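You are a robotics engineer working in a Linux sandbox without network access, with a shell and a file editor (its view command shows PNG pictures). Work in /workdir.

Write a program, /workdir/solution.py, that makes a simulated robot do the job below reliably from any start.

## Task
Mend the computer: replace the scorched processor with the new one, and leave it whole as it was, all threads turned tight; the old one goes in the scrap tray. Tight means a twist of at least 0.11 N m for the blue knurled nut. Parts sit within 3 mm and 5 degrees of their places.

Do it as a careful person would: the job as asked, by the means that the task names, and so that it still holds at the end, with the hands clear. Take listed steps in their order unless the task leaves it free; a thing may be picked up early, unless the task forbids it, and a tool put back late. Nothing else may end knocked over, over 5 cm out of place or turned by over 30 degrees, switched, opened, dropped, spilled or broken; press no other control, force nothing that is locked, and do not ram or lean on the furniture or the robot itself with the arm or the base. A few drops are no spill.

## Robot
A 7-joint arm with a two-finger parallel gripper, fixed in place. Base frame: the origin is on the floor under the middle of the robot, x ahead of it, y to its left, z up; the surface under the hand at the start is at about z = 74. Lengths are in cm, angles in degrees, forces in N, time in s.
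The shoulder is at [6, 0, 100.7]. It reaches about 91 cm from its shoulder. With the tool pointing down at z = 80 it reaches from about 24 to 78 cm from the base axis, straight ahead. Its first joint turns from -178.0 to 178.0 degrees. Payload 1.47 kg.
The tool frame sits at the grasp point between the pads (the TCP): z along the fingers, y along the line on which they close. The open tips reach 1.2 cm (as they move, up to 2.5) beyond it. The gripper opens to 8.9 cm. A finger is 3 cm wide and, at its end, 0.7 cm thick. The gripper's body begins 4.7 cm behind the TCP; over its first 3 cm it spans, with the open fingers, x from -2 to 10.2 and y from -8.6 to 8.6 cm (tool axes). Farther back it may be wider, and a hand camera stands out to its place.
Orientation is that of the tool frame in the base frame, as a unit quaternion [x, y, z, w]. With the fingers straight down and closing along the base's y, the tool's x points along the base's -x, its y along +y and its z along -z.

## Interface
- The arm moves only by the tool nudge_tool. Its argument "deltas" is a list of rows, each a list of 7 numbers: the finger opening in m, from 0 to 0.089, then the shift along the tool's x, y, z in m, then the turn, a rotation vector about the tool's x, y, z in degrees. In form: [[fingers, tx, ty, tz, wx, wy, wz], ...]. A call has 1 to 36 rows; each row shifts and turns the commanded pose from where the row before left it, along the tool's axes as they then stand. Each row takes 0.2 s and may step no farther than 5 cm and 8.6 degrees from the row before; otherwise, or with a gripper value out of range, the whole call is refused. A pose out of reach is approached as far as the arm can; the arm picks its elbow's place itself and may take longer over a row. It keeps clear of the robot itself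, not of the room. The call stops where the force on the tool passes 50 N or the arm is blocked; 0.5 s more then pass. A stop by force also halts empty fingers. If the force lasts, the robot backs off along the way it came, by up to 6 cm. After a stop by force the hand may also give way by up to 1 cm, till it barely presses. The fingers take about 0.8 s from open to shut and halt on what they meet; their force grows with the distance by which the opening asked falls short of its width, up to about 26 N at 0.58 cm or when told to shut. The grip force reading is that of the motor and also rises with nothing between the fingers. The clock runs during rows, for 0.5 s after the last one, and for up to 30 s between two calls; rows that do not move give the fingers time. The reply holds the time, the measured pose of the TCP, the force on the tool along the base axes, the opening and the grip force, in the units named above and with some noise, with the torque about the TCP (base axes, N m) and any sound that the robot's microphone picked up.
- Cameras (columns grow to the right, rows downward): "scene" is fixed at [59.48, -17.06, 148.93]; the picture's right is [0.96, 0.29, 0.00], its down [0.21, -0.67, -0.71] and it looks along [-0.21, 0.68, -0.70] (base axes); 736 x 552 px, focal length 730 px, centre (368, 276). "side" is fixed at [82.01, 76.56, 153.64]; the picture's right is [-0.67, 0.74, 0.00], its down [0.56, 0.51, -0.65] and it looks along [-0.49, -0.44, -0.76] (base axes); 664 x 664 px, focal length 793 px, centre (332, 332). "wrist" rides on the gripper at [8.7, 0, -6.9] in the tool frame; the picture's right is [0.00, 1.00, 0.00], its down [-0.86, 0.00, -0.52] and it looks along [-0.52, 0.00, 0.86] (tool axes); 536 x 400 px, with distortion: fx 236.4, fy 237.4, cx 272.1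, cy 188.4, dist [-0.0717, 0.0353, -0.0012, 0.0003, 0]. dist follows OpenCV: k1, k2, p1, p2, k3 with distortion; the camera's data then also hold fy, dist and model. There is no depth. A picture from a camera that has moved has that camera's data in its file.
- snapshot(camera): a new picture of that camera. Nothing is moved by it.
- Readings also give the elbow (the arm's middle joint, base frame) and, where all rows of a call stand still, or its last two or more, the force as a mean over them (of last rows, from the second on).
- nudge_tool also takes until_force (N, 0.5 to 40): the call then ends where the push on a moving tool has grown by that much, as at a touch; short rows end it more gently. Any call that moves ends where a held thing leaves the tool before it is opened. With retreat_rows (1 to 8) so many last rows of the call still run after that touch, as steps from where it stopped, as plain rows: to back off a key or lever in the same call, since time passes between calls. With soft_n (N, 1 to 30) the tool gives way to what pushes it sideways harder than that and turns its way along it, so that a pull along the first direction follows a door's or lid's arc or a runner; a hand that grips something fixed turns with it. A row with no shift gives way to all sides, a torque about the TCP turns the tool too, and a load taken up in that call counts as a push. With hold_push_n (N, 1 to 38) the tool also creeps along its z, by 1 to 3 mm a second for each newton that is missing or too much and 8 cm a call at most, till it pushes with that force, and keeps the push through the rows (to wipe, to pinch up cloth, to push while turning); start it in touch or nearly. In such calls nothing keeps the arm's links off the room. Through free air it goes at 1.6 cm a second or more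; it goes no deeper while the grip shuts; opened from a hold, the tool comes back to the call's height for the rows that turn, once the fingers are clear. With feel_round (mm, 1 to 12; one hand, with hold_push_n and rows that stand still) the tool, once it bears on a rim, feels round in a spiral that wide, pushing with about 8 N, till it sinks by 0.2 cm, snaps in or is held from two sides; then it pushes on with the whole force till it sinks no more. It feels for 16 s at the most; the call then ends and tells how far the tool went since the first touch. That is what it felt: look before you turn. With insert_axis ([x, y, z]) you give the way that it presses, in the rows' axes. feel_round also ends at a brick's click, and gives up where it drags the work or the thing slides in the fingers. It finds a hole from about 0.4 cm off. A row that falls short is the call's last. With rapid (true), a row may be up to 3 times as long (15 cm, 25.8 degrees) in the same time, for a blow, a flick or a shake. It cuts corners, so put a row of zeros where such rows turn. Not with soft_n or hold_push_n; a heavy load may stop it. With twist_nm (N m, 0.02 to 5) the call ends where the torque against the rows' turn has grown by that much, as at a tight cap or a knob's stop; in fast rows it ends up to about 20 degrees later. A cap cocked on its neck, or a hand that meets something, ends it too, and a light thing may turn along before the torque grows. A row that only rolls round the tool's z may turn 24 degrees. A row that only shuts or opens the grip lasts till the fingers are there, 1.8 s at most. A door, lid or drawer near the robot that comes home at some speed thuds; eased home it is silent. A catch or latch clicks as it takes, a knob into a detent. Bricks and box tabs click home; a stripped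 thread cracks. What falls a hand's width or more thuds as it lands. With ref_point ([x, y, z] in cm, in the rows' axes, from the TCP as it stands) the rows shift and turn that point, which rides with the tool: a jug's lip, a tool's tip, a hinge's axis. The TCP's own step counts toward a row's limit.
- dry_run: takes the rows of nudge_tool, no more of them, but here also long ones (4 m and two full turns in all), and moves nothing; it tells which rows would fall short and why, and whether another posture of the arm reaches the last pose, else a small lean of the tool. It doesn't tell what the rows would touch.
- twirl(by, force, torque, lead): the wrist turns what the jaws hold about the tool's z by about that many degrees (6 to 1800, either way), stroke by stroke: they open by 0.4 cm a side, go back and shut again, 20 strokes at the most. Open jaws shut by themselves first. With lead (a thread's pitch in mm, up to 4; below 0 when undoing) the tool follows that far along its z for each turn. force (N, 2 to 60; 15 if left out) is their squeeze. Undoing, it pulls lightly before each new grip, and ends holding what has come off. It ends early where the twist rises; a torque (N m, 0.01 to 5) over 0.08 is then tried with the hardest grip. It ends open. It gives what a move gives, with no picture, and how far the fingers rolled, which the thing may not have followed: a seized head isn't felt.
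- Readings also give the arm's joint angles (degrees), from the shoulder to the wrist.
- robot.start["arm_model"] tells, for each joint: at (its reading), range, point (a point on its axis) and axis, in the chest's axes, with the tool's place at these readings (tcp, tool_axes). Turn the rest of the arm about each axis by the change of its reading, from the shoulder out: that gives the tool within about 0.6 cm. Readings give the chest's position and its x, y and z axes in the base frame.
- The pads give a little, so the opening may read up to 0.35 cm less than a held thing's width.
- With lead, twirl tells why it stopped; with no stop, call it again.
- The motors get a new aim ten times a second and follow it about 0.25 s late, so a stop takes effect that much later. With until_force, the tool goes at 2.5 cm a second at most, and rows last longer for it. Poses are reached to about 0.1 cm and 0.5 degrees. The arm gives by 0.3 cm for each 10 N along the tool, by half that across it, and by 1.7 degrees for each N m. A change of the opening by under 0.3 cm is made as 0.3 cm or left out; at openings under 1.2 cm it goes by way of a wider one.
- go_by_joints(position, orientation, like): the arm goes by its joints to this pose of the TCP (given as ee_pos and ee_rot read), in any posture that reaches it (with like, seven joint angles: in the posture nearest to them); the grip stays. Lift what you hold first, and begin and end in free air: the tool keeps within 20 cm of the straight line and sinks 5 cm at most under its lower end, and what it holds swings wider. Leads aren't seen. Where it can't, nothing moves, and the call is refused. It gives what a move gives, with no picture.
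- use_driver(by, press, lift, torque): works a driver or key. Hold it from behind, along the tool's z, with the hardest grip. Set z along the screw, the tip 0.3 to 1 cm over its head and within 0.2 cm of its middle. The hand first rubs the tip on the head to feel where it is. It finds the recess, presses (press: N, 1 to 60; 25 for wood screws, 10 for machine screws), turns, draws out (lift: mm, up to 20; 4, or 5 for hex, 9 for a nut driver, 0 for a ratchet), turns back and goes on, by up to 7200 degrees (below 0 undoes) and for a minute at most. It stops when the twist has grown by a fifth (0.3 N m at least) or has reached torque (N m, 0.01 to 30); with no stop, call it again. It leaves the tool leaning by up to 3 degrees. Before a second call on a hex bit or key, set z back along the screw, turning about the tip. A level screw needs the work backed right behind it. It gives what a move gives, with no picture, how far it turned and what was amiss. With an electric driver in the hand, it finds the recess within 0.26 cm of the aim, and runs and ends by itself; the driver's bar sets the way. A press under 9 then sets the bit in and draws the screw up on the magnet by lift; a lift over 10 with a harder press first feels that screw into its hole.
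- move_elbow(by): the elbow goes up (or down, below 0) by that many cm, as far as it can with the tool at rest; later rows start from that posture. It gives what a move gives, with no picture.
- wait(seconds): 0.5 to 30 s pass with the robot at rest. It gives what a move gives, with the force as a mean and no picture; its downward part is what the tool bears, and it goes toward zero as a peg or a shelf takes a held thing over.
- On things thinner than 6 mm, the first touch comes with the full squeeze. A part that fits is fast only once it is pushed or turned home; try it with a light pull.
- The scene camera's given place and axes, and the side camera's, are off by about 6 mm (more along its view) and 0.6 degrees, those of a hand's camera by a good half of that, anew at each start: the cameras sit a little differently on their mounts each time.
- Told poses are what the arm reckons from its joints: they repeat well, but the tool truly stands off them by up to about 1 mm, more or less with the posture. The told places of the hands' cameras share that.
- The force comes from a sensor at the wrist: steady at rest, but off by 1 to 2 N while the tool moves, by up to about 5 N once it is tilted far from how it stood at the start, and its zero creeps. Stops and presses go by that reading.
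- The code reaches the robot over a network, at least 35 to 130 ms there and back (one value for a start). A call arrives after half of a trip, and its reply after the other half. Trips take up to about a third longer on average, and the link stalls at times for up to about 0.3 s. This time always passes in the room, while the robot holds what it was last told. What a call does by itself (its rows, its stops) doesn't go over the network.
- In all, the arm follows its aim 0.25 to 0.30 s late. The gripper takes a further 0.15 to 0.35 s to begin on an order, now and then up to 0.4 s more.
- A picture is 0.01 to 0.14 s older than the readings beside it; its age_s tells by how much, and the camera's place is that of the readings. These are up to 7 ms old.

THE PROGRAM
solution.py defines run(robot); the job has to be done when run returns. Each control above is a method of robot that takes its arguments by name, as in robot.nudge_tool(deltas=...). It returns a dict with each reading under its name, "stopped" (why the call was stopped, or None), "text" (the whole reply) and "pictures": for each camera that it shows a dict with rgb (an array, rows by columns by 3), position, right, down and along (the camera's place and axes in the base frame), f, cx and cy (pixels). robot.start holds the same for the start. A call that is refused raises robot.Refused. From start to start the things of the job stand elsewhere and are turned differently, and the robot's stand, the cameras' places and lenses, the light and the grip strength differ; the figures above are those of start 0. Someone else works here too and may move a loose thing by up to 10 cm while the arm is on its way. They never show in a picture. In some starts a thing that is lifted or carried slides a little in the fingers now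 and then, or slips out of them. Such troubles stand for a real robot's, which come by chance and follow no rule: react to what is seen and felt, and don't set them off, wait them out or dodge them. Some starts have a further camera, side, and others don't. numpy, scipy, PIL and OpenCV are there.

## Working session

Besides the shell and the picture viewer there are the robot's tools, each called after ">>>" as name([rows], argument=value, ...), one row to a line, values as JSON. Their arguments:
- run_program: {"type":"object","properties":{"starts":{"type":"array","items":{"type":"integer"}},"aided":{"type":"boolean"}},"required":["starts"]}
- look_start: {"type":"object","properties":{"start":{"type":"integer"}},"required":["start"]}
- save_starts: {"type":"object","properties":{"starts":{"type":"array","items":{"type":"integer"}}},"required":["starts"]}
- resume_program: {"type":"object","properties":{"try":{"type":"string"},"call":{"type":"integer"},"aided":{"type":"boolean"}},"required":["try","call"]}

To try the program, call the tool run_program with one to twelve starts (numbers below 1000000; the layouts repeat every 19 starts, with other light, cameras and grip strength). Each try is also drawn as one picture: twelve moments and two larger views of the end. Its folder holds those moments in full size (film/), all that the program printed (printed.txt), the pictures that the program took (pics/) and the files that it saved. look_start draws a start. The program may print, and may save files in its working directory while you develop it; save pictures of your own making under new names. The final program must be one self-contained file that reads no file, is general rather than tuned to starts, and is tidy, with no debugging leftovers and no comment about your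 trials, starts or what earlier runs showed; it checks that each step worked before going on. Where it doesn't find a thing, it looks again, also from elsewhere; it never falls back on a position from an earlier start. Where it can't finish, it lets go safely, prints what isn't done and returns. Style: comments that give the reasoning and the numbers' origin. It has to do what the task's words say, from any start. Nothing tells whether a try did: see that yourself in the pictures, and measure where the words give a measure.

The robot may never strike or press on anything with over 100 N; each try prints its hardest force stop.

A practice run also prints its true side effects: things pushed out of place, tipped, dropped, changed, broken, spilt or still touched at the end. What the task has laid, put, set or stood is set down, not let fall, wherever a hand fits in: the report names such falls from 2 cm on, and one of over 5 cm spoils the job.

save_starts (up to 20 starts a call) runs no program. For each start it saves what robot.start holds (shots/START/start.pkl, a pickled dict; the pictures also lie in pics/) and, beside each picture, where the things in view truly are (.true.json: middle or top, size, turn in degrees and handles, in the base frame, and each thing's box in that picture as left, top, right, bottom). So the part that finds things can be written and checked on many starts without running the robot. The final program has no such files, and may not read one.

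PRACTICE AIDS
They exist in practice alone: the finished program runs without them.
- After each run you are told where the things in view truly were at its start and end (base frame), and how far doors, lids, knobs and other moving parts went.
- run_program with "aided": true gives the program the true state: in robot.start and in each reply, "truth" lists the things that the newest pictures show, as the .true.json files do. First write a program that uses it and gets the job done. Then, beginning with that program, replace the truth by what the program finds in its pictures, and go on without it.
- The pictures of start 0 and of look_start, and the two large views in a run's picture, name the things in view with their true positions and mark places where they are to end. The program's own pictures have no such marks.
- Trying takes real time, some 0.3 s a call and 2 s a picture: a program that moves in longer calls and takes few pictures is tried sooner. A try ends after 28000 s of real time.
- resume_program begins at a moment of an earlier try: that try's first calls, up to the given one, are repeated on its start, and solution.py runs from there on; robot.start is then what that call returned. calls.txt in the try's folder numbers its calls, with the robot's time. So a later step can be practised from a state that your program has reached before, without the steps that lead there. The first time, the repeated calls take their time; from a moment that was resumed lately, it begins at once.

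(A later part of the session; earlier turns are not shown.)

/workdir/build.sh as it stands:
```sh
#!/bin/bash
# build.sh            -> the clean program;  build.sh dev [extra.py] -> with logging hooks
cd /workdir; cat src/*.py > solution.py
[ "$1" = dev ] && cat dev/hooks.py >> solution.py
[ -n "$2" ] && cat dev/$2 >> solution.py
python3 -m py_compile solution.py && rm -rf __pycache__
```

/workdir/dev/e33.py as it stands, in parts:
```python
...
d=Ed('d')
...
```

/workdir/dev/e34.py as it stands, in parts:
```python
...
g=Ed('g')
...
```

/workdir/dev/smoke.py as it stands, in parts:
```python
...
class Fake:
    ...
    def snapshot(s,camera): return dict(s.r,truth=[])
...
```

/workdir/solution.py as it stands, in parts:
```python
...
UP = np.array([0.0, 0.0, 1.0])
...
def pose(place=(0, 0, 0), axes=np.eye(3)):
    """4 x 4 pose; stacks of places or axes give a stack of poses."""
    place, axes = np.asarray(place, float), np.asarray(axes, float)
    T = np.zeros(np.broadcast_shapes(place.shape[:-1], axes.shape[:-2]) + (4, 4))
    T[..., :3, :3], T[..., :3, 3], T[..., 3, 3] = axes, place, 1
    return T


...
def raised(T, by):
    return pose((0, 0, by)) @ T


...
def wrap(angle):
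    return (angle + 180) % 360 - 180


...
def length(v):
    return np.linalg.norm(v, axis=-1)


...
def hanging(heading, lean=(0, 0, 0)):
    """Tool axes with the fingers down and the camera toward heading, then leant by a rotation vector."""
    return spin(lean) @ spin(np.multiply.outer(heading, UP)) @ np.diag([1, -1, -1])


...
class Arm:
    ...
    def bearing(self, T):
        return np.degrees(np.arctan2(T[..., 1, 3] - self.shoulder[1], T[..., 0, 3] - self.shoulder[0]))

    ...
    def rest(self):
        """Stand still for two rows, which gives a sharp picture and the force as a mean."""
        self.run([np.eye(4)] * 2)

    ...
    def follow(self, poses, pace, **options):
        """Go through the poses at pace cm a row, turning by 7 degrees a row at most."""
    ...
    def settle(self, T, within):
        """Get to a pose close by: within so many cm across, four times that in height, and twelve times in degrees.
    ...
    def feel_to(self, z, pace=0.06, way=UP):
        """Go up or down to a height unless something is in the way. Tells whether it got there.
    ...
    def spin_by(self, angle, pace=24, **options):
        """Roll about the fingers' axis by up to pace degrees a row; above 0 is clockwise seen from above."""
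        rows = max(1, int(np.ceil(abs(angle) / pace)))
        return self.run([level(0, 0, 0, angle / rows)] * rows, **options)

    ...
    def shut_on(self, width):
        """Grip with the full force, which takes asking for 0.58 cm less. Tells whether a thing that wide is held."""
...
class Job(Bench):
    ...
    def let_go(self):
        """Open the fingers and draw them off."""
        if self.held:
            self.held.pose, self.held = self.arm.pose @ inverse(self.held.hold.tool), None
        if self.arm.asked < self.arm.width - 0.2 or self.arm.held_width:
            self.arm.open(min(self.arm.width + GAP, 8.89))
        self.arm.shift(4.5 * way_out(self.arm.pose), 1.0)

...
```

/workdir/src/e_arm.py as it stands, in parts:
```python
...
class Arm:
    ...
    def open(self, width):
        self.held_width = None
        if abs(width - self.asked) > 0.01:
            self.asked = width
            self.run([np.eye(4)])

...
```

>>> run_program(starts=[212,213,214,215,216,217,218,219,220,221,222,223])

```text
start 212: the program ran to its end; ended at 1265 s after 736 calls; force stops 0; side effects: none; picture: runs/032_start212/film.png
truly, at the start (base frame, cm): new processor middle [15.3, 55.7, 76.1], turned -28.0 degrees; finned cooling block middle [30.1, 44.2, 78.7], turned -45.0 degrees; processor fan middle [30.1, 44.2, 81.3], turned -45.0 degrees; blue knurled nut middle [26.8, 47.4, 83.0], turned -45.0 degrees; blue knurled nut middle [33.3, 40.9, 83.0], turned -45.0 degrees; scrap tray top [46.2, 28.9, 74.4], turned -29.0 degrees; scrap tray middle [46.2, 28.9, 75.2], turned -29.0 degrees
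truly, at the end (base frame, cm): new processor middle [30.1, 44.2, 76.8], turned -45.0 degrees; finned cooling block middle [30.1, 44.2, 78.7], turned -45.0 degrees; processor fan middle [30.0, 44.3, 81.3], turned -45.0 degrees; blue knurled nut middle [26.8, 47.4, 83.0], turned -145.0 degrees; blue knurled nut middle [33.3, 40.9, 83.0], turned -131.0 degrees; scorched processor middle [46.2, 29.0, 74.7], turned -104.0 degrees; scrap tray top [46.2, 28.9, 74.4], turned -29.0 degrees; open computer case middle [30.1, 44.2, 78.6], turned -45.0 degrees; processor carrier middle [15.3, 55.7, 74.9], turned -28.0 degrees; scrap tray middle [46.2, 28.9, 75.2], turned -29.0 degrees; computer leaflet middle [53.0, 64.3, 87.3], turned -61.0 degrees
Done: the computer is mended; its nuts took 0.18 and 0.20 N m.

start 213: the program ran to its end; ended at 1319 s after 754 calls; force stops 0; side effects: none; picture: runs/032_start213/film.png
truly, at the start (base frame, cm): new processor middle [25.9, 53.9, 76.1], turned -50.0 degrees; finned cooling block middle [40.7, 33.6, 78.7], turned -45.0 degrees; processor fan middle [40.7, 33.6, 81.3], turned -45.0 degrees; blue knurled nut middle [37.4, 36.8, 83.0], turned -45.0 degrees; blue knurled nut middle [43.9, 30.3, 83.0], turned -45.0 degrees; scrap tray top [60.2, 20.0, 74.4], turned -27.0 degrees; open computer case middle [40.7, 33.6, 78.6], turned -45.0 degrees; scrap tray middle [60.2, 20.0, 75.2], turned -27.0 degrees
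truly, at the end (base frame, cm): new processor middle [40.6, 33.5, 76.8], turned -45.0 degrees; finned cooling block middle [40.6, 33.7, 78.7], turned -45.0 degrees; processor fan middle [40.7, 33.6, 81.3], turned -46.0 degrees; blue knurled nut middle [37.4, 36.8, 83.0], turned -152.0 degrees; blue knurled nut middle [43.9, 30.3, 83.0], turned 3.0 degrees; scorched processor middle [60.2, 20.1, 74.7], turned -104.0 degrees; scrap tray top [60.2, 20.0, 74.4], turned -27.0 degrees; open computer case middle [40.6, 33.6, 78.6], turned -45.0 degrees; computer leaflet middle [59.9, 55.3, 87.3], turned -60.0 degrees; scrap tray middle [60.2, 20.0, 75.2], turned -27.0 degrees; processor carrier middle [25.9, 53.9, 74.9], turned -50.0 degrees
Done: the computer is mended; its nuts took 0.24 and 0.15 N m.

start 214: the program ran to its end; ended at 1222 s after 707 calls; force stops 0; side effects: none; picture: runs/032_start214/film.png
truly, at the start (base frame, cm): new processor middle [53.8, 16.5, 76.1], turned -81.0 degrees; finned cooling block middle [47.5, 0.0, 78.7], turned -90.0 degrees; processor fan middle [47.5, 0.0, 81.3], turned -90.0 degrees; blue knurled nut middle [47.5, 4.6, 83.0], turned -90.0 degrees; blue knurled nut middle [47.5, -4.6, 83.0], turned -90.0 degrees; scrap tray top [52.1, -22.6, 74.4], turned -97.0 degrees; processor carrier middle [53.8, 16.5, 74.9], turned -81.0 degrees; open computer case middle [47.5, 0.0, 78.6], turned -90.0 degrees
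truly, at the end (base frame, cm): new processor middle [47.4, 0.0, 76.8], turned -90.0 degrees; finned cooling block middle [47.4, 0.0, 78.7], turned -90.0 degrees; processor fan middle [47.4, 0.0, 81.3], turned -90.0 degrees; blue knurled nut middle [47.4, 4.6, 83.0], turned 165.0 degrees; blue knurled nut middle [47.4, -4.6, 83.0], turned -42.0 degrees; scorched processor middle [52.2, -22.5, 74.7], turned 180.0 degrees; scrap tray top [52.1, -22.6, 74.4], turned -97.0 degrees; open computer case middle [47.4, 0.0, 78.6], turned -90.0 degrees; processor carrier middle [53.8, 16.5, 74.9], turned -81.0 degrees; computer leaflet middle [74.7, -2.4, 87.3], turned -93.0 degrees; scrap tray middle [52.1, -22.6, 75.2], turned -97.0 degrees
Done: the computer is mended; its nuts took 0.21 and 0.15 N m.

start 215: the program ran to its end; ended at 1224 s after 696 calls; force stops 0; side effects: none; picture: runs/032_start215/film.png
truly, at the start (base frame, cm): new processor middle [36.5, 46.6, 76.1], turned -62.0 degrees; finned cooling block middle [44.2, 30.1, 78.7], turned -45.0 degrees; processor fan middle [44.2, 30.1, 81.3], turned -45.0 degrees; blue knurled nut middle [40.9, 33.3, 83.0], turned -45.0 degrees; blue knurled nut middle [47.4, 26.8, 83.0], turned -45.0 degrees; scrap tray top [58.5, 10.7, 74.4], turned -21.0 degrees; processor carrier middle [36.5, 46.6, 74.9], turned -62.0 degrees; open computer case middle [44.2, 30.1, 78.6], turned -45.0 degrees
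truly, at the end (base frame, cm): new processor middle [44.2, 30.0, 76.8], turned -45.0 degrees; finned cooling block middle [44.1, 30.1, 78.7], turned -45.0 degrees; processor fan middle [44.2, 30.0, 81.3], turned -45.0 degrees; blue knurled nut middle [40.9, 33.3, 83.0], turned -153.0 degrees; blue knurled nut middle [47.4, 26.8, 83.0], turned -8.0 degrees; scorched processor middle [57.5, 10.8, 74.7], turned -75.0 degrees; scrap tray top [58.5, 10.7, 74.4], turned -21.0 degrees; open computer case middle [44.2, 30.0, 78.6], turned -45.0 degrees; processor carrier middle [36.5, 46.6, 74.9], turned -62.0 degrees; computer leaflet middle [64.8, 48.7, 87.3], turned -51.0 degrees; scrap tray middle [58.5, 10.7, 75.2], turned -21.0 degrees
Done: the computer is mended; its nuts took 0.21 and 0.24 N m.

start 216: the program ran to its end; ended at 1442 s after 818 calls; force stops 0; side effects: none; picture: runs/032_start216/film.png
truly, at the start (base frame, cm): new processor middle [30.2, 61.8, 76.1], turned -44.0 degrees; finned cooling block middle [33.6, 40.7, 78.7], turned -45.0 degrees; processor fan middle [33.6, 40.7, 81.3], turned -45.0 degrees; blue knurled nut middle [30.3, 43.9, 83.0], turned -45.0 degrees; blue knurled nut middle [36.8, 37.4, 83.0], turned -45.0 degrees; scrap tray top [44.6, 21.4, 74.4], turned -85.0 degrees; open computer case middle [33.6, 40.7, 78.6], turned -45.0 degrees
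truly, at the end (base frame, cm): new processor middle [33.5, 40.6, 76.8], turned -45.0 degrees; finned cooling block middle [33.5, 40.6, 78.7], turned -45.0 degrees; processor fan middle [33.5, 40.6, 81.3], turned -45.0 degrees; blue knurled nut middle [30.3, 43.8, 83.0], turned -22.0 degrees; blue knurled nut middle [36.8, 37.3, 83.0], turned -132.0 degrees; scorched processor middle [45.7, 21.4, 74.7], turned -173.0 degrees; scrap tray top [44.6, 21.4, 74.4], turned -85.0 degrees; open computer case middle [33.5, 40.6, 78.6], turned -45.0 degrees; processor carrier middle [30.2, 61.8, 74.9], turned -44.0 degrees; scrap tray middle [44.6, 21.4, 75.2], turned -85.0 degrees; computer leaflet middle [55.4, 61.3, 87.3], turned -41.0 degrees
Mishap: a part slipped out of the fingers.
Mishap: a part slipped out of the fingers.
Done: the computer is mended; its nuts took 0.23 and 0.21 N m.

start 217: the program ran to its end; ended at 1221 s after 703 calls; force stops 0; side effects: none; picture: runs/032_start217/film.png
truly, at the start (base frame, cm): new processor middle [16.6, 63.5, 76.1], turned -62.0 degrees; finned cooling block middle [30.1, 44.2, 78.7], turned -45.0 degrees; processor fan middle [30.1, 44.2, 81.3], turned -45.0 degrees; blue knurled nut middle [26.8, 47.4, 83.0], turned -45.0 degrees; blue knurled nut middle [33.3, 40.9, 83.0], turned -45.0 degrees; scrap tray top [48.6, 35.2, 74.4], turned -68.0 degrees; processor carrier middle [16.6, 63.5, 74.9], turned -62.0 degrees; open computer case middle [30.1, 44.2, 78.6], turned -45.0 degrees
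truly, at the end (base frame, cm): new processor middle [30.0, 44.1, 76.8], turned -44.0 degrees; finned cooling block middle [30.0, 44.1, 78.7], turned -45.0 degrees; processor fan middle [30.0, 44.1, 81.3], turned -45.0 degrees; blue knurled nut middle [26.8, 47.3, 83.0], turned -164.0 degrees; blue knurled nut middle [33.3, 40.8, 83.0], turned -126.0 degrees; scorched processor middle [48.6, 36.3, 74.7], turned -15.0 degrees; scrap tray top [48.6, 35.2, 74.4], turned -68.0 degrees; open computer case middle [30.0, 44.1, 78.6], turned -45.0 degrees; computer leaflet middle [52.9, 58.9, 87.3], turned -49.0 degrees; scrap tray middle [48.6, 35.2, 75.2], turned -68.0 degrees; processor carrier middle [16.6, 63.5, 74.9], turned -62.0 degrees
Done: the computer is mended; its nuts took 0.28 and 0.18 N m.

start 218: the program ran to its end; ended at 1235 s after 694 calls; force stops 0; side effects: none; picture: runs/032_start218/film.png
truly, at the start (base frame, cm): new processor middle [13.3, 62.4, 76.1], turned -51.0 degrees; finned cooling block middle [33.6, 47.7, 78.7], turned -45.0 degrees; processor fan middle [33.6, 47.7, 81.3], turned -45.0 degrees; blue knurled nut middle [30.3, 51.0, 83.0], turned -45.0 degrees; blue knurled nut middle [36.8, 44.5, 83.0], turned -45.0 degrees; scrap tray top [49.7, 32.5, 74.4], turned -32.0 degrees; open computer case middle [33.6, 47.7, 78.6], turned -45.0 degrees; processor carrier middle [13.3, 62.4, 74.9], turned -51.0 degrees
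truly, at the end (base frame, cm): new processor middle [33.6, 47.7, 76.8], turned -45.0 degrees; finned cooling block middle [33.6, 47.7, 78.7], turned -45.0 degrees; processor fan middle [33.6, 47.6, 81.3], turned -45.0 degrees; blue knurled nut middle [30.3, 50.9, 83.0], turned -20.0 degrees; blue knurled nut middle [36.8, 44.4, 83.0], turned -127.0 degrees; scorched processor middle [49.6, 32.7, 74.7], turned -105.0 degrees; scrap tray top [49.7, 32.5, 74.4], turned -32.0 degrees; open computer case middle [33.6, 47.7, 78.6], turned -45.0 degrees; scrap tray middle [49.7, 32.5, 75.2], turned -32.0 degrees; computer leaflet middle [55.0, 71.2, 87.3], turned -33.0 degrees; processor carrier middle [13.3, 62.4, 74.9], turned -51.0 degrees
Done: the computer is mended; its nuts took 0.27 and 0.17 N m.

start 219: the program ran to its end; ended at 1350 s after 752 calls; force stops 0; side effects: none; picture: runs/032_start219/film.png
truly, at the start (base frame, cm): new processor middle [40.0, 62.4, 76.1], turned -72.0 degrees; finned cooling block middle [51.3, 44.2, 78.7], turned -45.0 degrees; processor fan middle [51.3, 44.2, 81.3], turned -45.0 degrees; blue knurled nut middle [48.0, 47.4, 83.0], turned -45.0 degrees; blue knurled nut middle [54.5, 40.9, 83.0], turned -45.0 degrees; scrap tray top [60.8, 25.6, 74.4], turned -41.0 degrees; scrap tray middle [60.8, 25.6, 75.2], turned -41.0 degrees
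truly, at the end (base frame, cm): new processor middle [51.3, 44.2, 76.8], turned -45.0 degrees; finned cooling block middle [51.3, 44.2, 78.7], turned -45.0 degrees; processor fan middle [51.2, 44.2, 81.3], turned -46.0 degrees; blue knurled nut middle [48.0, 47.4, 83.0], turned -138.0 degrees; blue knurled nut middle [54.5, 40.9, 83.0], turned -138.0 degrees; scorched processor middle [60.7, 25.7, 74.7], turned -105.0 degrees; scrap tray top [60.8, 25.6, 74.4], turned -41.0 degrees; open computer case middle [51.2, 44.2, 78.6], turned -45.0 degrees; computer leaflet middle [74.6, 60.9, 87.3], turned -34.0 degrees; scrap tray middle [60.8, 25.6, 75.2], turned -41.0 degrees; processor carrier middle [40.0, 62.4, 74.9], turned -72.0 degrees
Mishap: the cooling block is not where it was.
Done: the computer is mended; its nuts took 0.25 and 0.17 N m.

start 220: the program ran to its end; ended at 1229 s after 717 calls; force stops 0; side effects: none; picture: runs/032_start220/film.png
truly, at the start (base frame, cm): new processor middle [39.0, 57.1, 76.1], turned -62.0 degrees; finned cooling block middle [47.7, 40.7, 78.7], turned -45.0 degrees; processor fan middle [47.7, 40.7, 81.3], turned -45.0 degrees; blue knurled nut middle [44.5, 43.9, 83.0], turned -45.0 degrees; blue knurled nut middle [51.0, 37.4, 83.0], turned -45.0 degrees; scrap tray top [61.1, 21.6, 74.4], turned -52.0 degrees; scrap tray middle [61.1, 21.6, 75.2], turned -52.0 degrees
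truly, at the end (base frame, cm): new processor middle [47.7, 40.6, 76.8], turned -45.0 degrees; finned cooling block middle [47.7, 40.6, 78.7], turned -45.0 degrees; processor fan middle [47.8, 40.6, 81.3], turned -45.0 degrees; blue knurled nut middle [44.5, 43.8, 83.0], turned -9.0 degrees; blue knurled nut middle [51.0, 37.3, 83.0], turned -145.0 degrees; scorched processor middle [61.0, 21.7, 74.7], turned -135.0 degrees; scrap tray top [61.1, 21.6, 74.4], turned -52.0 degrees; open computer case middle [47.7, 40.6, 78.6], turned -45.0 degrees; processor carrier middle [39.0, 57.1, 74.9], turned -62.0 degrees; computer leaflet middle [72.6, 54.3, 87.3], turned -40.0 degrees; scrap tray middle [61.1, 21.6, 75.2], turned -52.0 degrees
Done: the computer is mended; its nuts took 0.21 and 0.19 N m.

start 221: the program ran to its end; ended at 1393 s after 789 calls; force stops 0; side effects: none; picture: runs/032_start221/film.png
truly, at the start (base frame, cm): new processor middle [20.4, 54.1, 76.1], turned -24.0 degrees; finned cooling block middle [37.1, 37.1, 78.7], turned -45.0 degrees; processor fan middle [37.1, 37.1, 81.3], turned -45.0 degrees; blue knurled nut middle [33.9, 40.4, 83.0], turned -45.0 degrees; blue knurled nut middle [40.4, 33.9, 83.0], turned -45.0 degrees; scrap tray top [56.5, 21.0, 74.4], turned -40.0 degrees; scrap tray middle [56.5, 21.0, 75.2], turned -40.0 degrees
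truly, at the end (base frame, cm): new processor middle [37.1, 37.0, 76.8], turned -45.0 degrees; finned cooling block middle [37.0, 37.1, 78.7], turned -45.0 degrees; processor fan middle [37.1, 37.0, 81.3], turned -45.0 degrees; blue knurled nut middle [33.8, 40.3, 83.0], turned -25.0 degrees; blue knurled nut middle [40.3, 33.7, 83.0], turned -144.0 degrees; scorched processor middle [56.4, 21.3, 74.7], turned -105.0 degrees; scrap tray top [56.5, 21.0, 74.4], turned -40.0 degrees; open computer case middle [37.1, 37.0, 78.6], turned -45.0 degrees; computer leaflet middle [62.2, 54.7, 87.3], turned -60.0 degrees; processor carrier middle [20.4, 54.1, 74.9], turned -24.0 degrees; scrap tray middle [56.5, 21.0, 75.2], turned -40.0 degrees
Mishap: a part slipped out of the fingers.
Done: the computer is mended; its nuts took 0.28 and 0.20 N m.

start 222: the program ran to its end; ended at 1265 s after 703 calls; force stops 0; side effects: none; picture: runs/032_start222/film.png
truly, at the start (base frame, cm): new processor middle [28.2, 62.9, 76.1], turned -58.0 degrees; finned cooling block middle [44.2, 44.2, 78.7], turned -45.0 degrees; processor fan middle [44.2, 44.2, 81.3], turned -45.0 degrees; blue knurled nut middle [40.9, 47.4, 83.0], turned -45.0 degrees; blue knurled nut middle [47.4, 40.9, 83.0], turned -45.0 degrees; scrap tray top [69.2, 36.0, 74.4], turned -38.0 degrees; open computer case middle [44.2, 44.2, 78.6], turned -45.0 degrees
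truly, at the end (base frame, cm): new processor middle [44.1, 44.1, 76.8], turned -45.0 degrees; finned cooling block middle [44.1, 44.1, 78.7], turned -45.0 degrees; processor fan middle [44.1, 44.2, 81.3], turned -45.0 degrees; blue knurled nut middle [40.9, 47.3, 83.0], turned 3.0 degrees; blue knurled nut middle [47.4, 40.8, 83.0], turned -135.0 degrees; scorched processor middle [69.1, 36.0, 74.7], turned -105.0 degrees; scrap tray top [69.2, 36.0, 74.4], turned -38.0 degrees; open computer case middle [44.1, 44.1, 78.6], turned -45.0 degrees; computer leaflet middle [53.7, 68.1, 87.3], turned -44.0 degrees; processor carrier middle [28.2, 62.9, 74.9], turned -58.0 degrees; scrap tray middle [69.2, 36.0, 75.2], turned -38.0 degrees
Done: the computer is mended; its nuts took 0.18 and 0.19 N m.

start 223: the program ran to its end; ended at 1231 s after 706 calls; force stops 0; side effects: none; picture: runs/032_start223/film.png
truly, at the start (base frame, cm): new processor middle [19.7, 60.0, 76.1], turned -25.0 degrees; finned cooling block middle [37.1, 44.2, 78.7], turned -45.0 degrees; processor fan middle [37.1, 44.2, 81.3], turned -45.0 degrees; blue knurled nut middle [33.9, 47.4, 83.0], turned -45.0 degrees; blue knurled nut middle [40.4, 40.9, 83.0], turned -45.0 degrees; scrap tray top [48.5, 26.0, 74.4], turned -22.0 degrees; open computer case middle [37.1, 44.2, 78.6], turned -45.0 degrees; processor carrier middle [19.7, 60.0, 74.9], turned -25.0 degrees; scrap tray middle [48.5, 26.0, 75.2], turned -22.0 degrees
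truly, at the end (base frame, cm): new processor middle [37.2, 44.2, 76.8], turned -45.0 degrees; finned cooling block middle [37.2, 44.2, 78.7], turned -45.0 degrees; processor fan middle [37.2, 44.2, 81.3], turned -46.0 degrees; blue knurled nut middle [33.9, 47.4, 83.0], turned -15.0 degrees; blue knurled nut middle [40.4, 40.9, 83.0], turned -126.0 degrees; scorched processor middle [47.5, 26.0, 74.7], turned -75.0 degrees; scrap tray top [48.5, 26.0, 74.4], turned -22.0 degrees; open computer case middle [37.2, 44.2, 78.6], turned -45.0 degrees; computer leaflet middle [58.7, 59.3, 87.3], turned -48.0 degrees; scrap tray middle [48.5, 26.0, 75.2], turned -22.0 degrees; processor carrier middle [19.7, 60.0, 74.9], turned -25.0 degrees
Done: the computer is mended; its nuts took 0.19 and 0.18 N m.
```

```bash
cd /workdir && cat dev/lg.sh; for s in 102 110 16 6; do echo == $s; python3 - <<E
import re
t=open('/workdir/runs/030_start$s/log.txt').read()
for blk in t.split('twist_home blue nut')[1:]:
    blk=blk.split('sits_right')[0]
    rows=re.findall(r'T(-?[\d.]+) w(2\.[3-7]\d*) g[\d.]+ j7 (-?[\d.]+)',blk)
    s=' '.join(f'{a}@{float(c)+120:.0f}' for a,b,c in rows); print('  ',s if len(s)<150 else s[:60]+' ... '+s[-80:])
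E
done
```

```text
#!/bin/bash
# lg.sh RUN START_PATTERN N  : condensed log
sed -n "/$2/,\$p" /workdir/runs/$1/log.txt | sed -E "s/\{'until_force': ([0-9.]+)\}/uf\1/; s/\{'twist_nm': ([0-9.]+)\}/tw\1/; s/, /,/g; s/ ttilt 0//; s/ t[0-9]+ rows/ r/; s/^ +/ /" | cut -c1-${4:-140} | head -${3:-60}
== 102
   0.03@1 0.03@146
   0.02@-0 0.02@148
   -0.02@2 0.02@146
   0.0@0 0.09@147
   0.02@1 -0.07@6 0.11@10 0.14@14 0.15@18 0.11@21 0.17@25
   -0.06@1 -0.08@4 0.16@7 0.16@11
   -0.01@0 -0.14@1 0.27@4 0.27@8
== 110
   0.0@3 0.0@143
   -0.04@3 -0.01@143
   0.01@3 0.0@143
   -0.02@2 0.04@141
   -0.01@3 -0.06@14 0.09@18 0.12@22 0.08@25 0.12@29 0.12@33 0.1@36 0.0@41 0.11@44 0.19@48 0.16@51
   0.02@2 -0.05@4 0.11@8 0.11@12 0.11@15 0.14@19 0.15@23
   0.03@2 -0.05@2 0.18@5 0.13@9 0.11@13 0.06@17 -0.01@21 0.15@24
== 16
   0.02@-0 0.02@150
   0.02@-1 0.01@149
   -0.02@0 -0.01@150
   0.0@-0 0.04@149
   0.0@0 -0.08@13 0.08@16 0.1@20 0.13@25 0.1@29 0.06@33 0.06@37 0.08@41 0.22@45 0.24@48
   -0.04@-0 -0.1@3 0.11@6 0.18@10 0.14@15 0.17@19
   0.03@0 -0.1@1 0.16@4 0.11@9 0.07@13 0.02@16 0.18@20
== 6
   0.02@0 0.01@147
   0.03@1 0.0@146
   0.01@1 0.03@148
   0.01@-0 0.04@146
   0.03@1 -0.08@14 0.14@17 0.12@21 0.17@25 0.16@29
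   0.04@1 -0.05@2 0.16@6 0.1@10 0.21@14
   0.08@1 -0.08@2 0.2@5 0.24@9
```

```bash
cd /workdir && cat > dev/tight_test.py <<'E'


def run(robot):
    job = Job(robot); arm = job.arm
    def nuts(r=None):
        t = (r or robot.snapshot(camera='wrist'))['truth']; t = t['things'] if isinstance(t, dict) else t
        return [x for x in t if x['name'] == 'blue knurled nut']
    N = nuts(); print(N[0])
    for n in N[::-1]:
        c = np.array(n['centre'])
        def yaw():
            k = [x for x in nuts() if length(np.array(x['centre']) - c) < 1]
            return k[0]['yaw'] if k else None
        arm.open(3.56)
        T = pose(c + 2.0 * UP, hanging(arm.bearing(pose(c)) + 90))
        arm.follow([raised(T, 6)], 2.5); arm.settle(raised(T, 2.3), 0.05); arm.feel_to(T[2, 3], 0.25); arm.rest()
        idle = arm.twist; y0 = yaw(); arm.shut_on(2.56); r0 = arm.roll
        out = []
        for k in range(22):
            arm.spin_by(2); y = yaw()
            out.append(f'{arm.roll - r0:.0f}:{arm.twist - idle:.2f}/{wrap(y0 - y):.0f}' if y is not None else '?')
        print('hand:twist/nut', ' '.join(out))
        job.let_go()
E
cat src/*.py dev/tight_test.py > solution.py && python3 -m py_compile solution.py && rm -rf __pycache__; tail -2 runs/032_start213/calls.txt
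```

```text
753 1318.4 s nudge_tool
754 1318.5 s snapshot
```

>>> resume_program(try="032_start213", call=754, aided=true)

```text
start 213: the program ran to its end; ended at 1399 s after 110 calls; force stops 0; side effects: none; picture: runs/033_start213/film.png
truly, at the start (base frame, cm): new processor middle [25.9, 53.9, 76.1], turned -50.0 degrees; finned cooling block middle [40.7, 33.6, 78.7], turned -45.0 degrees; processor fan middle [40.7, 33.6, 81.3], turned -45.0 degrees; blue knurled nut middle [37.4, 36.8, 83.0], turned -45.0 degrees; blue knurled nut middle [43.9, 30.3, 83.0], turned -45.0 degrees; scrap tray top [60.2, 20.0, 74.4], turned -27.0 degrees; open computer case middle [40.7, 33.6, 78.6], turned -45.0 degrees; scrap tray middle [60.2, 20.0, 75.2], turned -27.0 degrees
truly, at the end (base frame, cm): new processor middle [40.6, 33.5, 76.8], turned -45.0 degrees; finned cooling block middle [40.6, 33.7, 78.7], turned -45.0 degrees; processor fan middle [40.6, 33.6, 81.3], turned -46.0 degrees; blue knurled nut middle [37.4, 36.8, 83.0], turned -154.0 degrees; blue knurled nut middle [43.9, 30.3, 83.0], turned -16.0 degrees; scorched processor middle [60.2, 20.1, 74.7], turned -104.0 degrees; scrap tray top [60.2, 20.0, 74.4], turned -27.0 degrees; open computer case middle [40.6, 33.6, 78.6], turned -45.0 degrees; processor carrier middle [25.9, 53.9, 74.9], turned -50.0 degrees; computer leaflet middle [59.9, 55.3, 87.3], turned -60.0 degrees; scrap tray middle [60.2, 20.0, 75.2], turned -27.0 degrees
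{'name': 'blue knurled nut', 'centre': [37.4, 36.8, 83.0], 'size': [2.6, 2.6, 1.5], 'yaw': -152.0, 'tilt': 0, 'foot_top_z': [82.2, 83.7]}
hand:twist/nut 2:0.18/1 4:0.14/2 6:0.15/2 8:0.13/2 9:0.11/2 12:0.13/3 14:0.03/3 16:0.05/3 18:0.07/3 20:0.07/3 22:0.13/3 24:0.08/3 25:0.15/4 27:0.19/6 29:0.20/7 31:0.20/9 33:0.20/10 35:0.25/12 37:0.27/14 39:0.22/16 41:0.31/17 43:0.29/19
hand:twist/nut 2:0.06/0 4:0.14/0 6:0.18/0 8:0.19/0 8:0.25/0 10:0.21/1 12:0.17/1 15:0.12/1 17:0.14/1 19:0.15/1 20:0.11/1 23:0.11/1 24:0.13/1 27:0.11/1 29:0.07/2 31:0.06/2 33:0.02/2 35:0.11/2 36:0.14/2 39:0.22/2 40:0.26/2 42:0.18/2
```

```bash
cd /workdir && cat > dev/noise_test.py <<'E'


def run(robot):
    job = Job(robot); arm = job.arm
    for rows in (1, 2, 4, 10):
        v = []
        for k in range(25):
            arm.run([np.eye(4)] * rows); v.append(arm.twist)
        print(rows, 'rows: mean %.3f sd %.3f' % (np.mean(v), np.std(v)))
    for turn in (-120, 120, 120):
        arm.spin_by(turn); v = []
        for k in range(15):
            arm.spin_by(4 * (-1) ** k); v.append(arm.twist)
        print('roll', arm.roll, 'mean %.3f sd %.3f' % (np.mean(v), np.std(v)), 'forward %.3f back %.3f' % (np.mean(v[::2]), np.mean(v[1::2])))
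E
cat src/*.py dev/noise_test.py > solution.py && python3 -m py_compile solution.py && rm -rf __pycache__
```

```text
(no output)
```

>>> resume_program(try="032_start213", call=754, aided=true)

```text
start 213: the program ran to its end; ended at 1516 s after 148 calls; force stops 0; side effects: none; picture: runs/034_start213/film.png
truly, at the start (base frame, cm): new processor middle [25.9, 53.9, 76.1], turned -50.0 degrees; finned cooling block middle [40.7, 33.6, 78.7], turned -45.0 degrees; processor fan middle [40.7, 33.6, 81.3], turned -45.0 degrees; blue knurled nut middle [37.4, 36.8, 83.0], turned -45.0 degrees; blue knurled nut middle [43.9, 30.3, 83.0], turned -45.0 degrees; scrap tray top [60.2, 20.0, 74.4], turned -27.0 degrees; open computer case middle [40.7, 33.6, 78.6], turned -45.0 degrees; scrap tray middle [60.2, 20.0, 75.2], turned -27.0 degrees
truly, at the end (base frame, cm): finned cooling block middle [40.6, 33.7, 78.7], turned -45.0 degrees; processor fan middle [40.7, 33.6, 81.3], turned -46.0 degrees; blue knurled nut middle [37.4, 36.8, 83.0], turned -152.0 degrees; blue knurled nut middle [43.9, 30.3, 83.0], turned 3.0 degrees; scorched processor middle [60.2, 20.1, 74.7], turned -104.0 degrees; scrap tray top [60.2, 20.0, 74.4], turned -27.0 degrees; open computer case middle [40.6, 33.6, 78.6], turned -45.0 degrees; computer leaflet middle [59.9, 55.3, 87.3], turned -60.0 degrees; scrap tray middle [60.2, 20.0, 75.2], turned -27.0 degrees; processor carrier middle [25.9, 53.9, 74.9], turned -50.0 degrees
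1 rows: mean -0.009 sd 0.003
2 rows: mean -0.008 sd 0.004
4 rows: mean -0.010 sd 0.002
10 rows: mean -0.009 sd 0.003
roll -117.3 mean -0.009 sd 0.006 forward -0.013 back -0.006
roll 7.0 mean -0.011 sd 0.003 forward -0.011 back -0.011
roll 131.3 mean -0.012 sd 0.005 forward -0.014 back -0.010
```

```bash
cd /workdir && ./build.sh && md5sum solution.py && python3 - <<'E'
import re,glob,numpy as np
for f in sorted(glob.glob('runs/0[23][0-9]_*/log.txt'))[-24:]:
    t=open(f).read()
    v=np.array([float(a) for a in re.findall(r'T(-?[\d.]+) w3\.5\d* g',t)])
    if len(v)>5: print(f.split('/')[1],len(v),'mean %.3f sd %.3f  step sd %.3f'%(v.mean(),v.std(),np.diff(v).std()/1.414))
E
```

```text
124c40fc877feed2b5c02f73134a351f  solution.py
023_start0 15 mean 0.019 sd 0.008  step sd 0.006
023_start10 11 mean 0.005 sd 0.009  step sd 0.007
023_start13 13 mean 0.025 sd 0.010  step sd 0.008
023_start16 11 mean 0.005 sd 0.005  step sd 0.004
023_start17 12 mean 0.010 sd 0.004  step sd 0.004
023_start3 14 mean -0.004 sd 0.014  step sd 0.012
023_start7 11 mean 0.015 sd 0.008  step sd 0.007
028_start100 13 mean 0.006 sd 0.005  step sd 0.005
028_start102 11 mean 0.003 sd 0.006  step sd 0.004
028_start109 12 mean -0.019 sd 0.009  step sd 0.006
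028_start110 9 mean 0.000 sd 0.009  step sd 0.008
029_start102 12 mean 0.003 sd 0.007  step sd 0.008
029_start110 9 mean -0.008 sd 0.004  step sd 0.004
029_start12 13 mean -0.006 sd 0.013  step sd 0.005
029_start16 8 mean 0.000 sd 0.007  step sd 0.006
030_start102 9 mean 0.001 sd 0.009  step sd 0.007
030_start110 10 mean -0.005 sd 0.009  step sd 0.006
030_start16 10 mean 0.001 sd 0.005  step sd 0.007
030_start6 10 mean 0.006 sd 0.005  step sd 0.005
```

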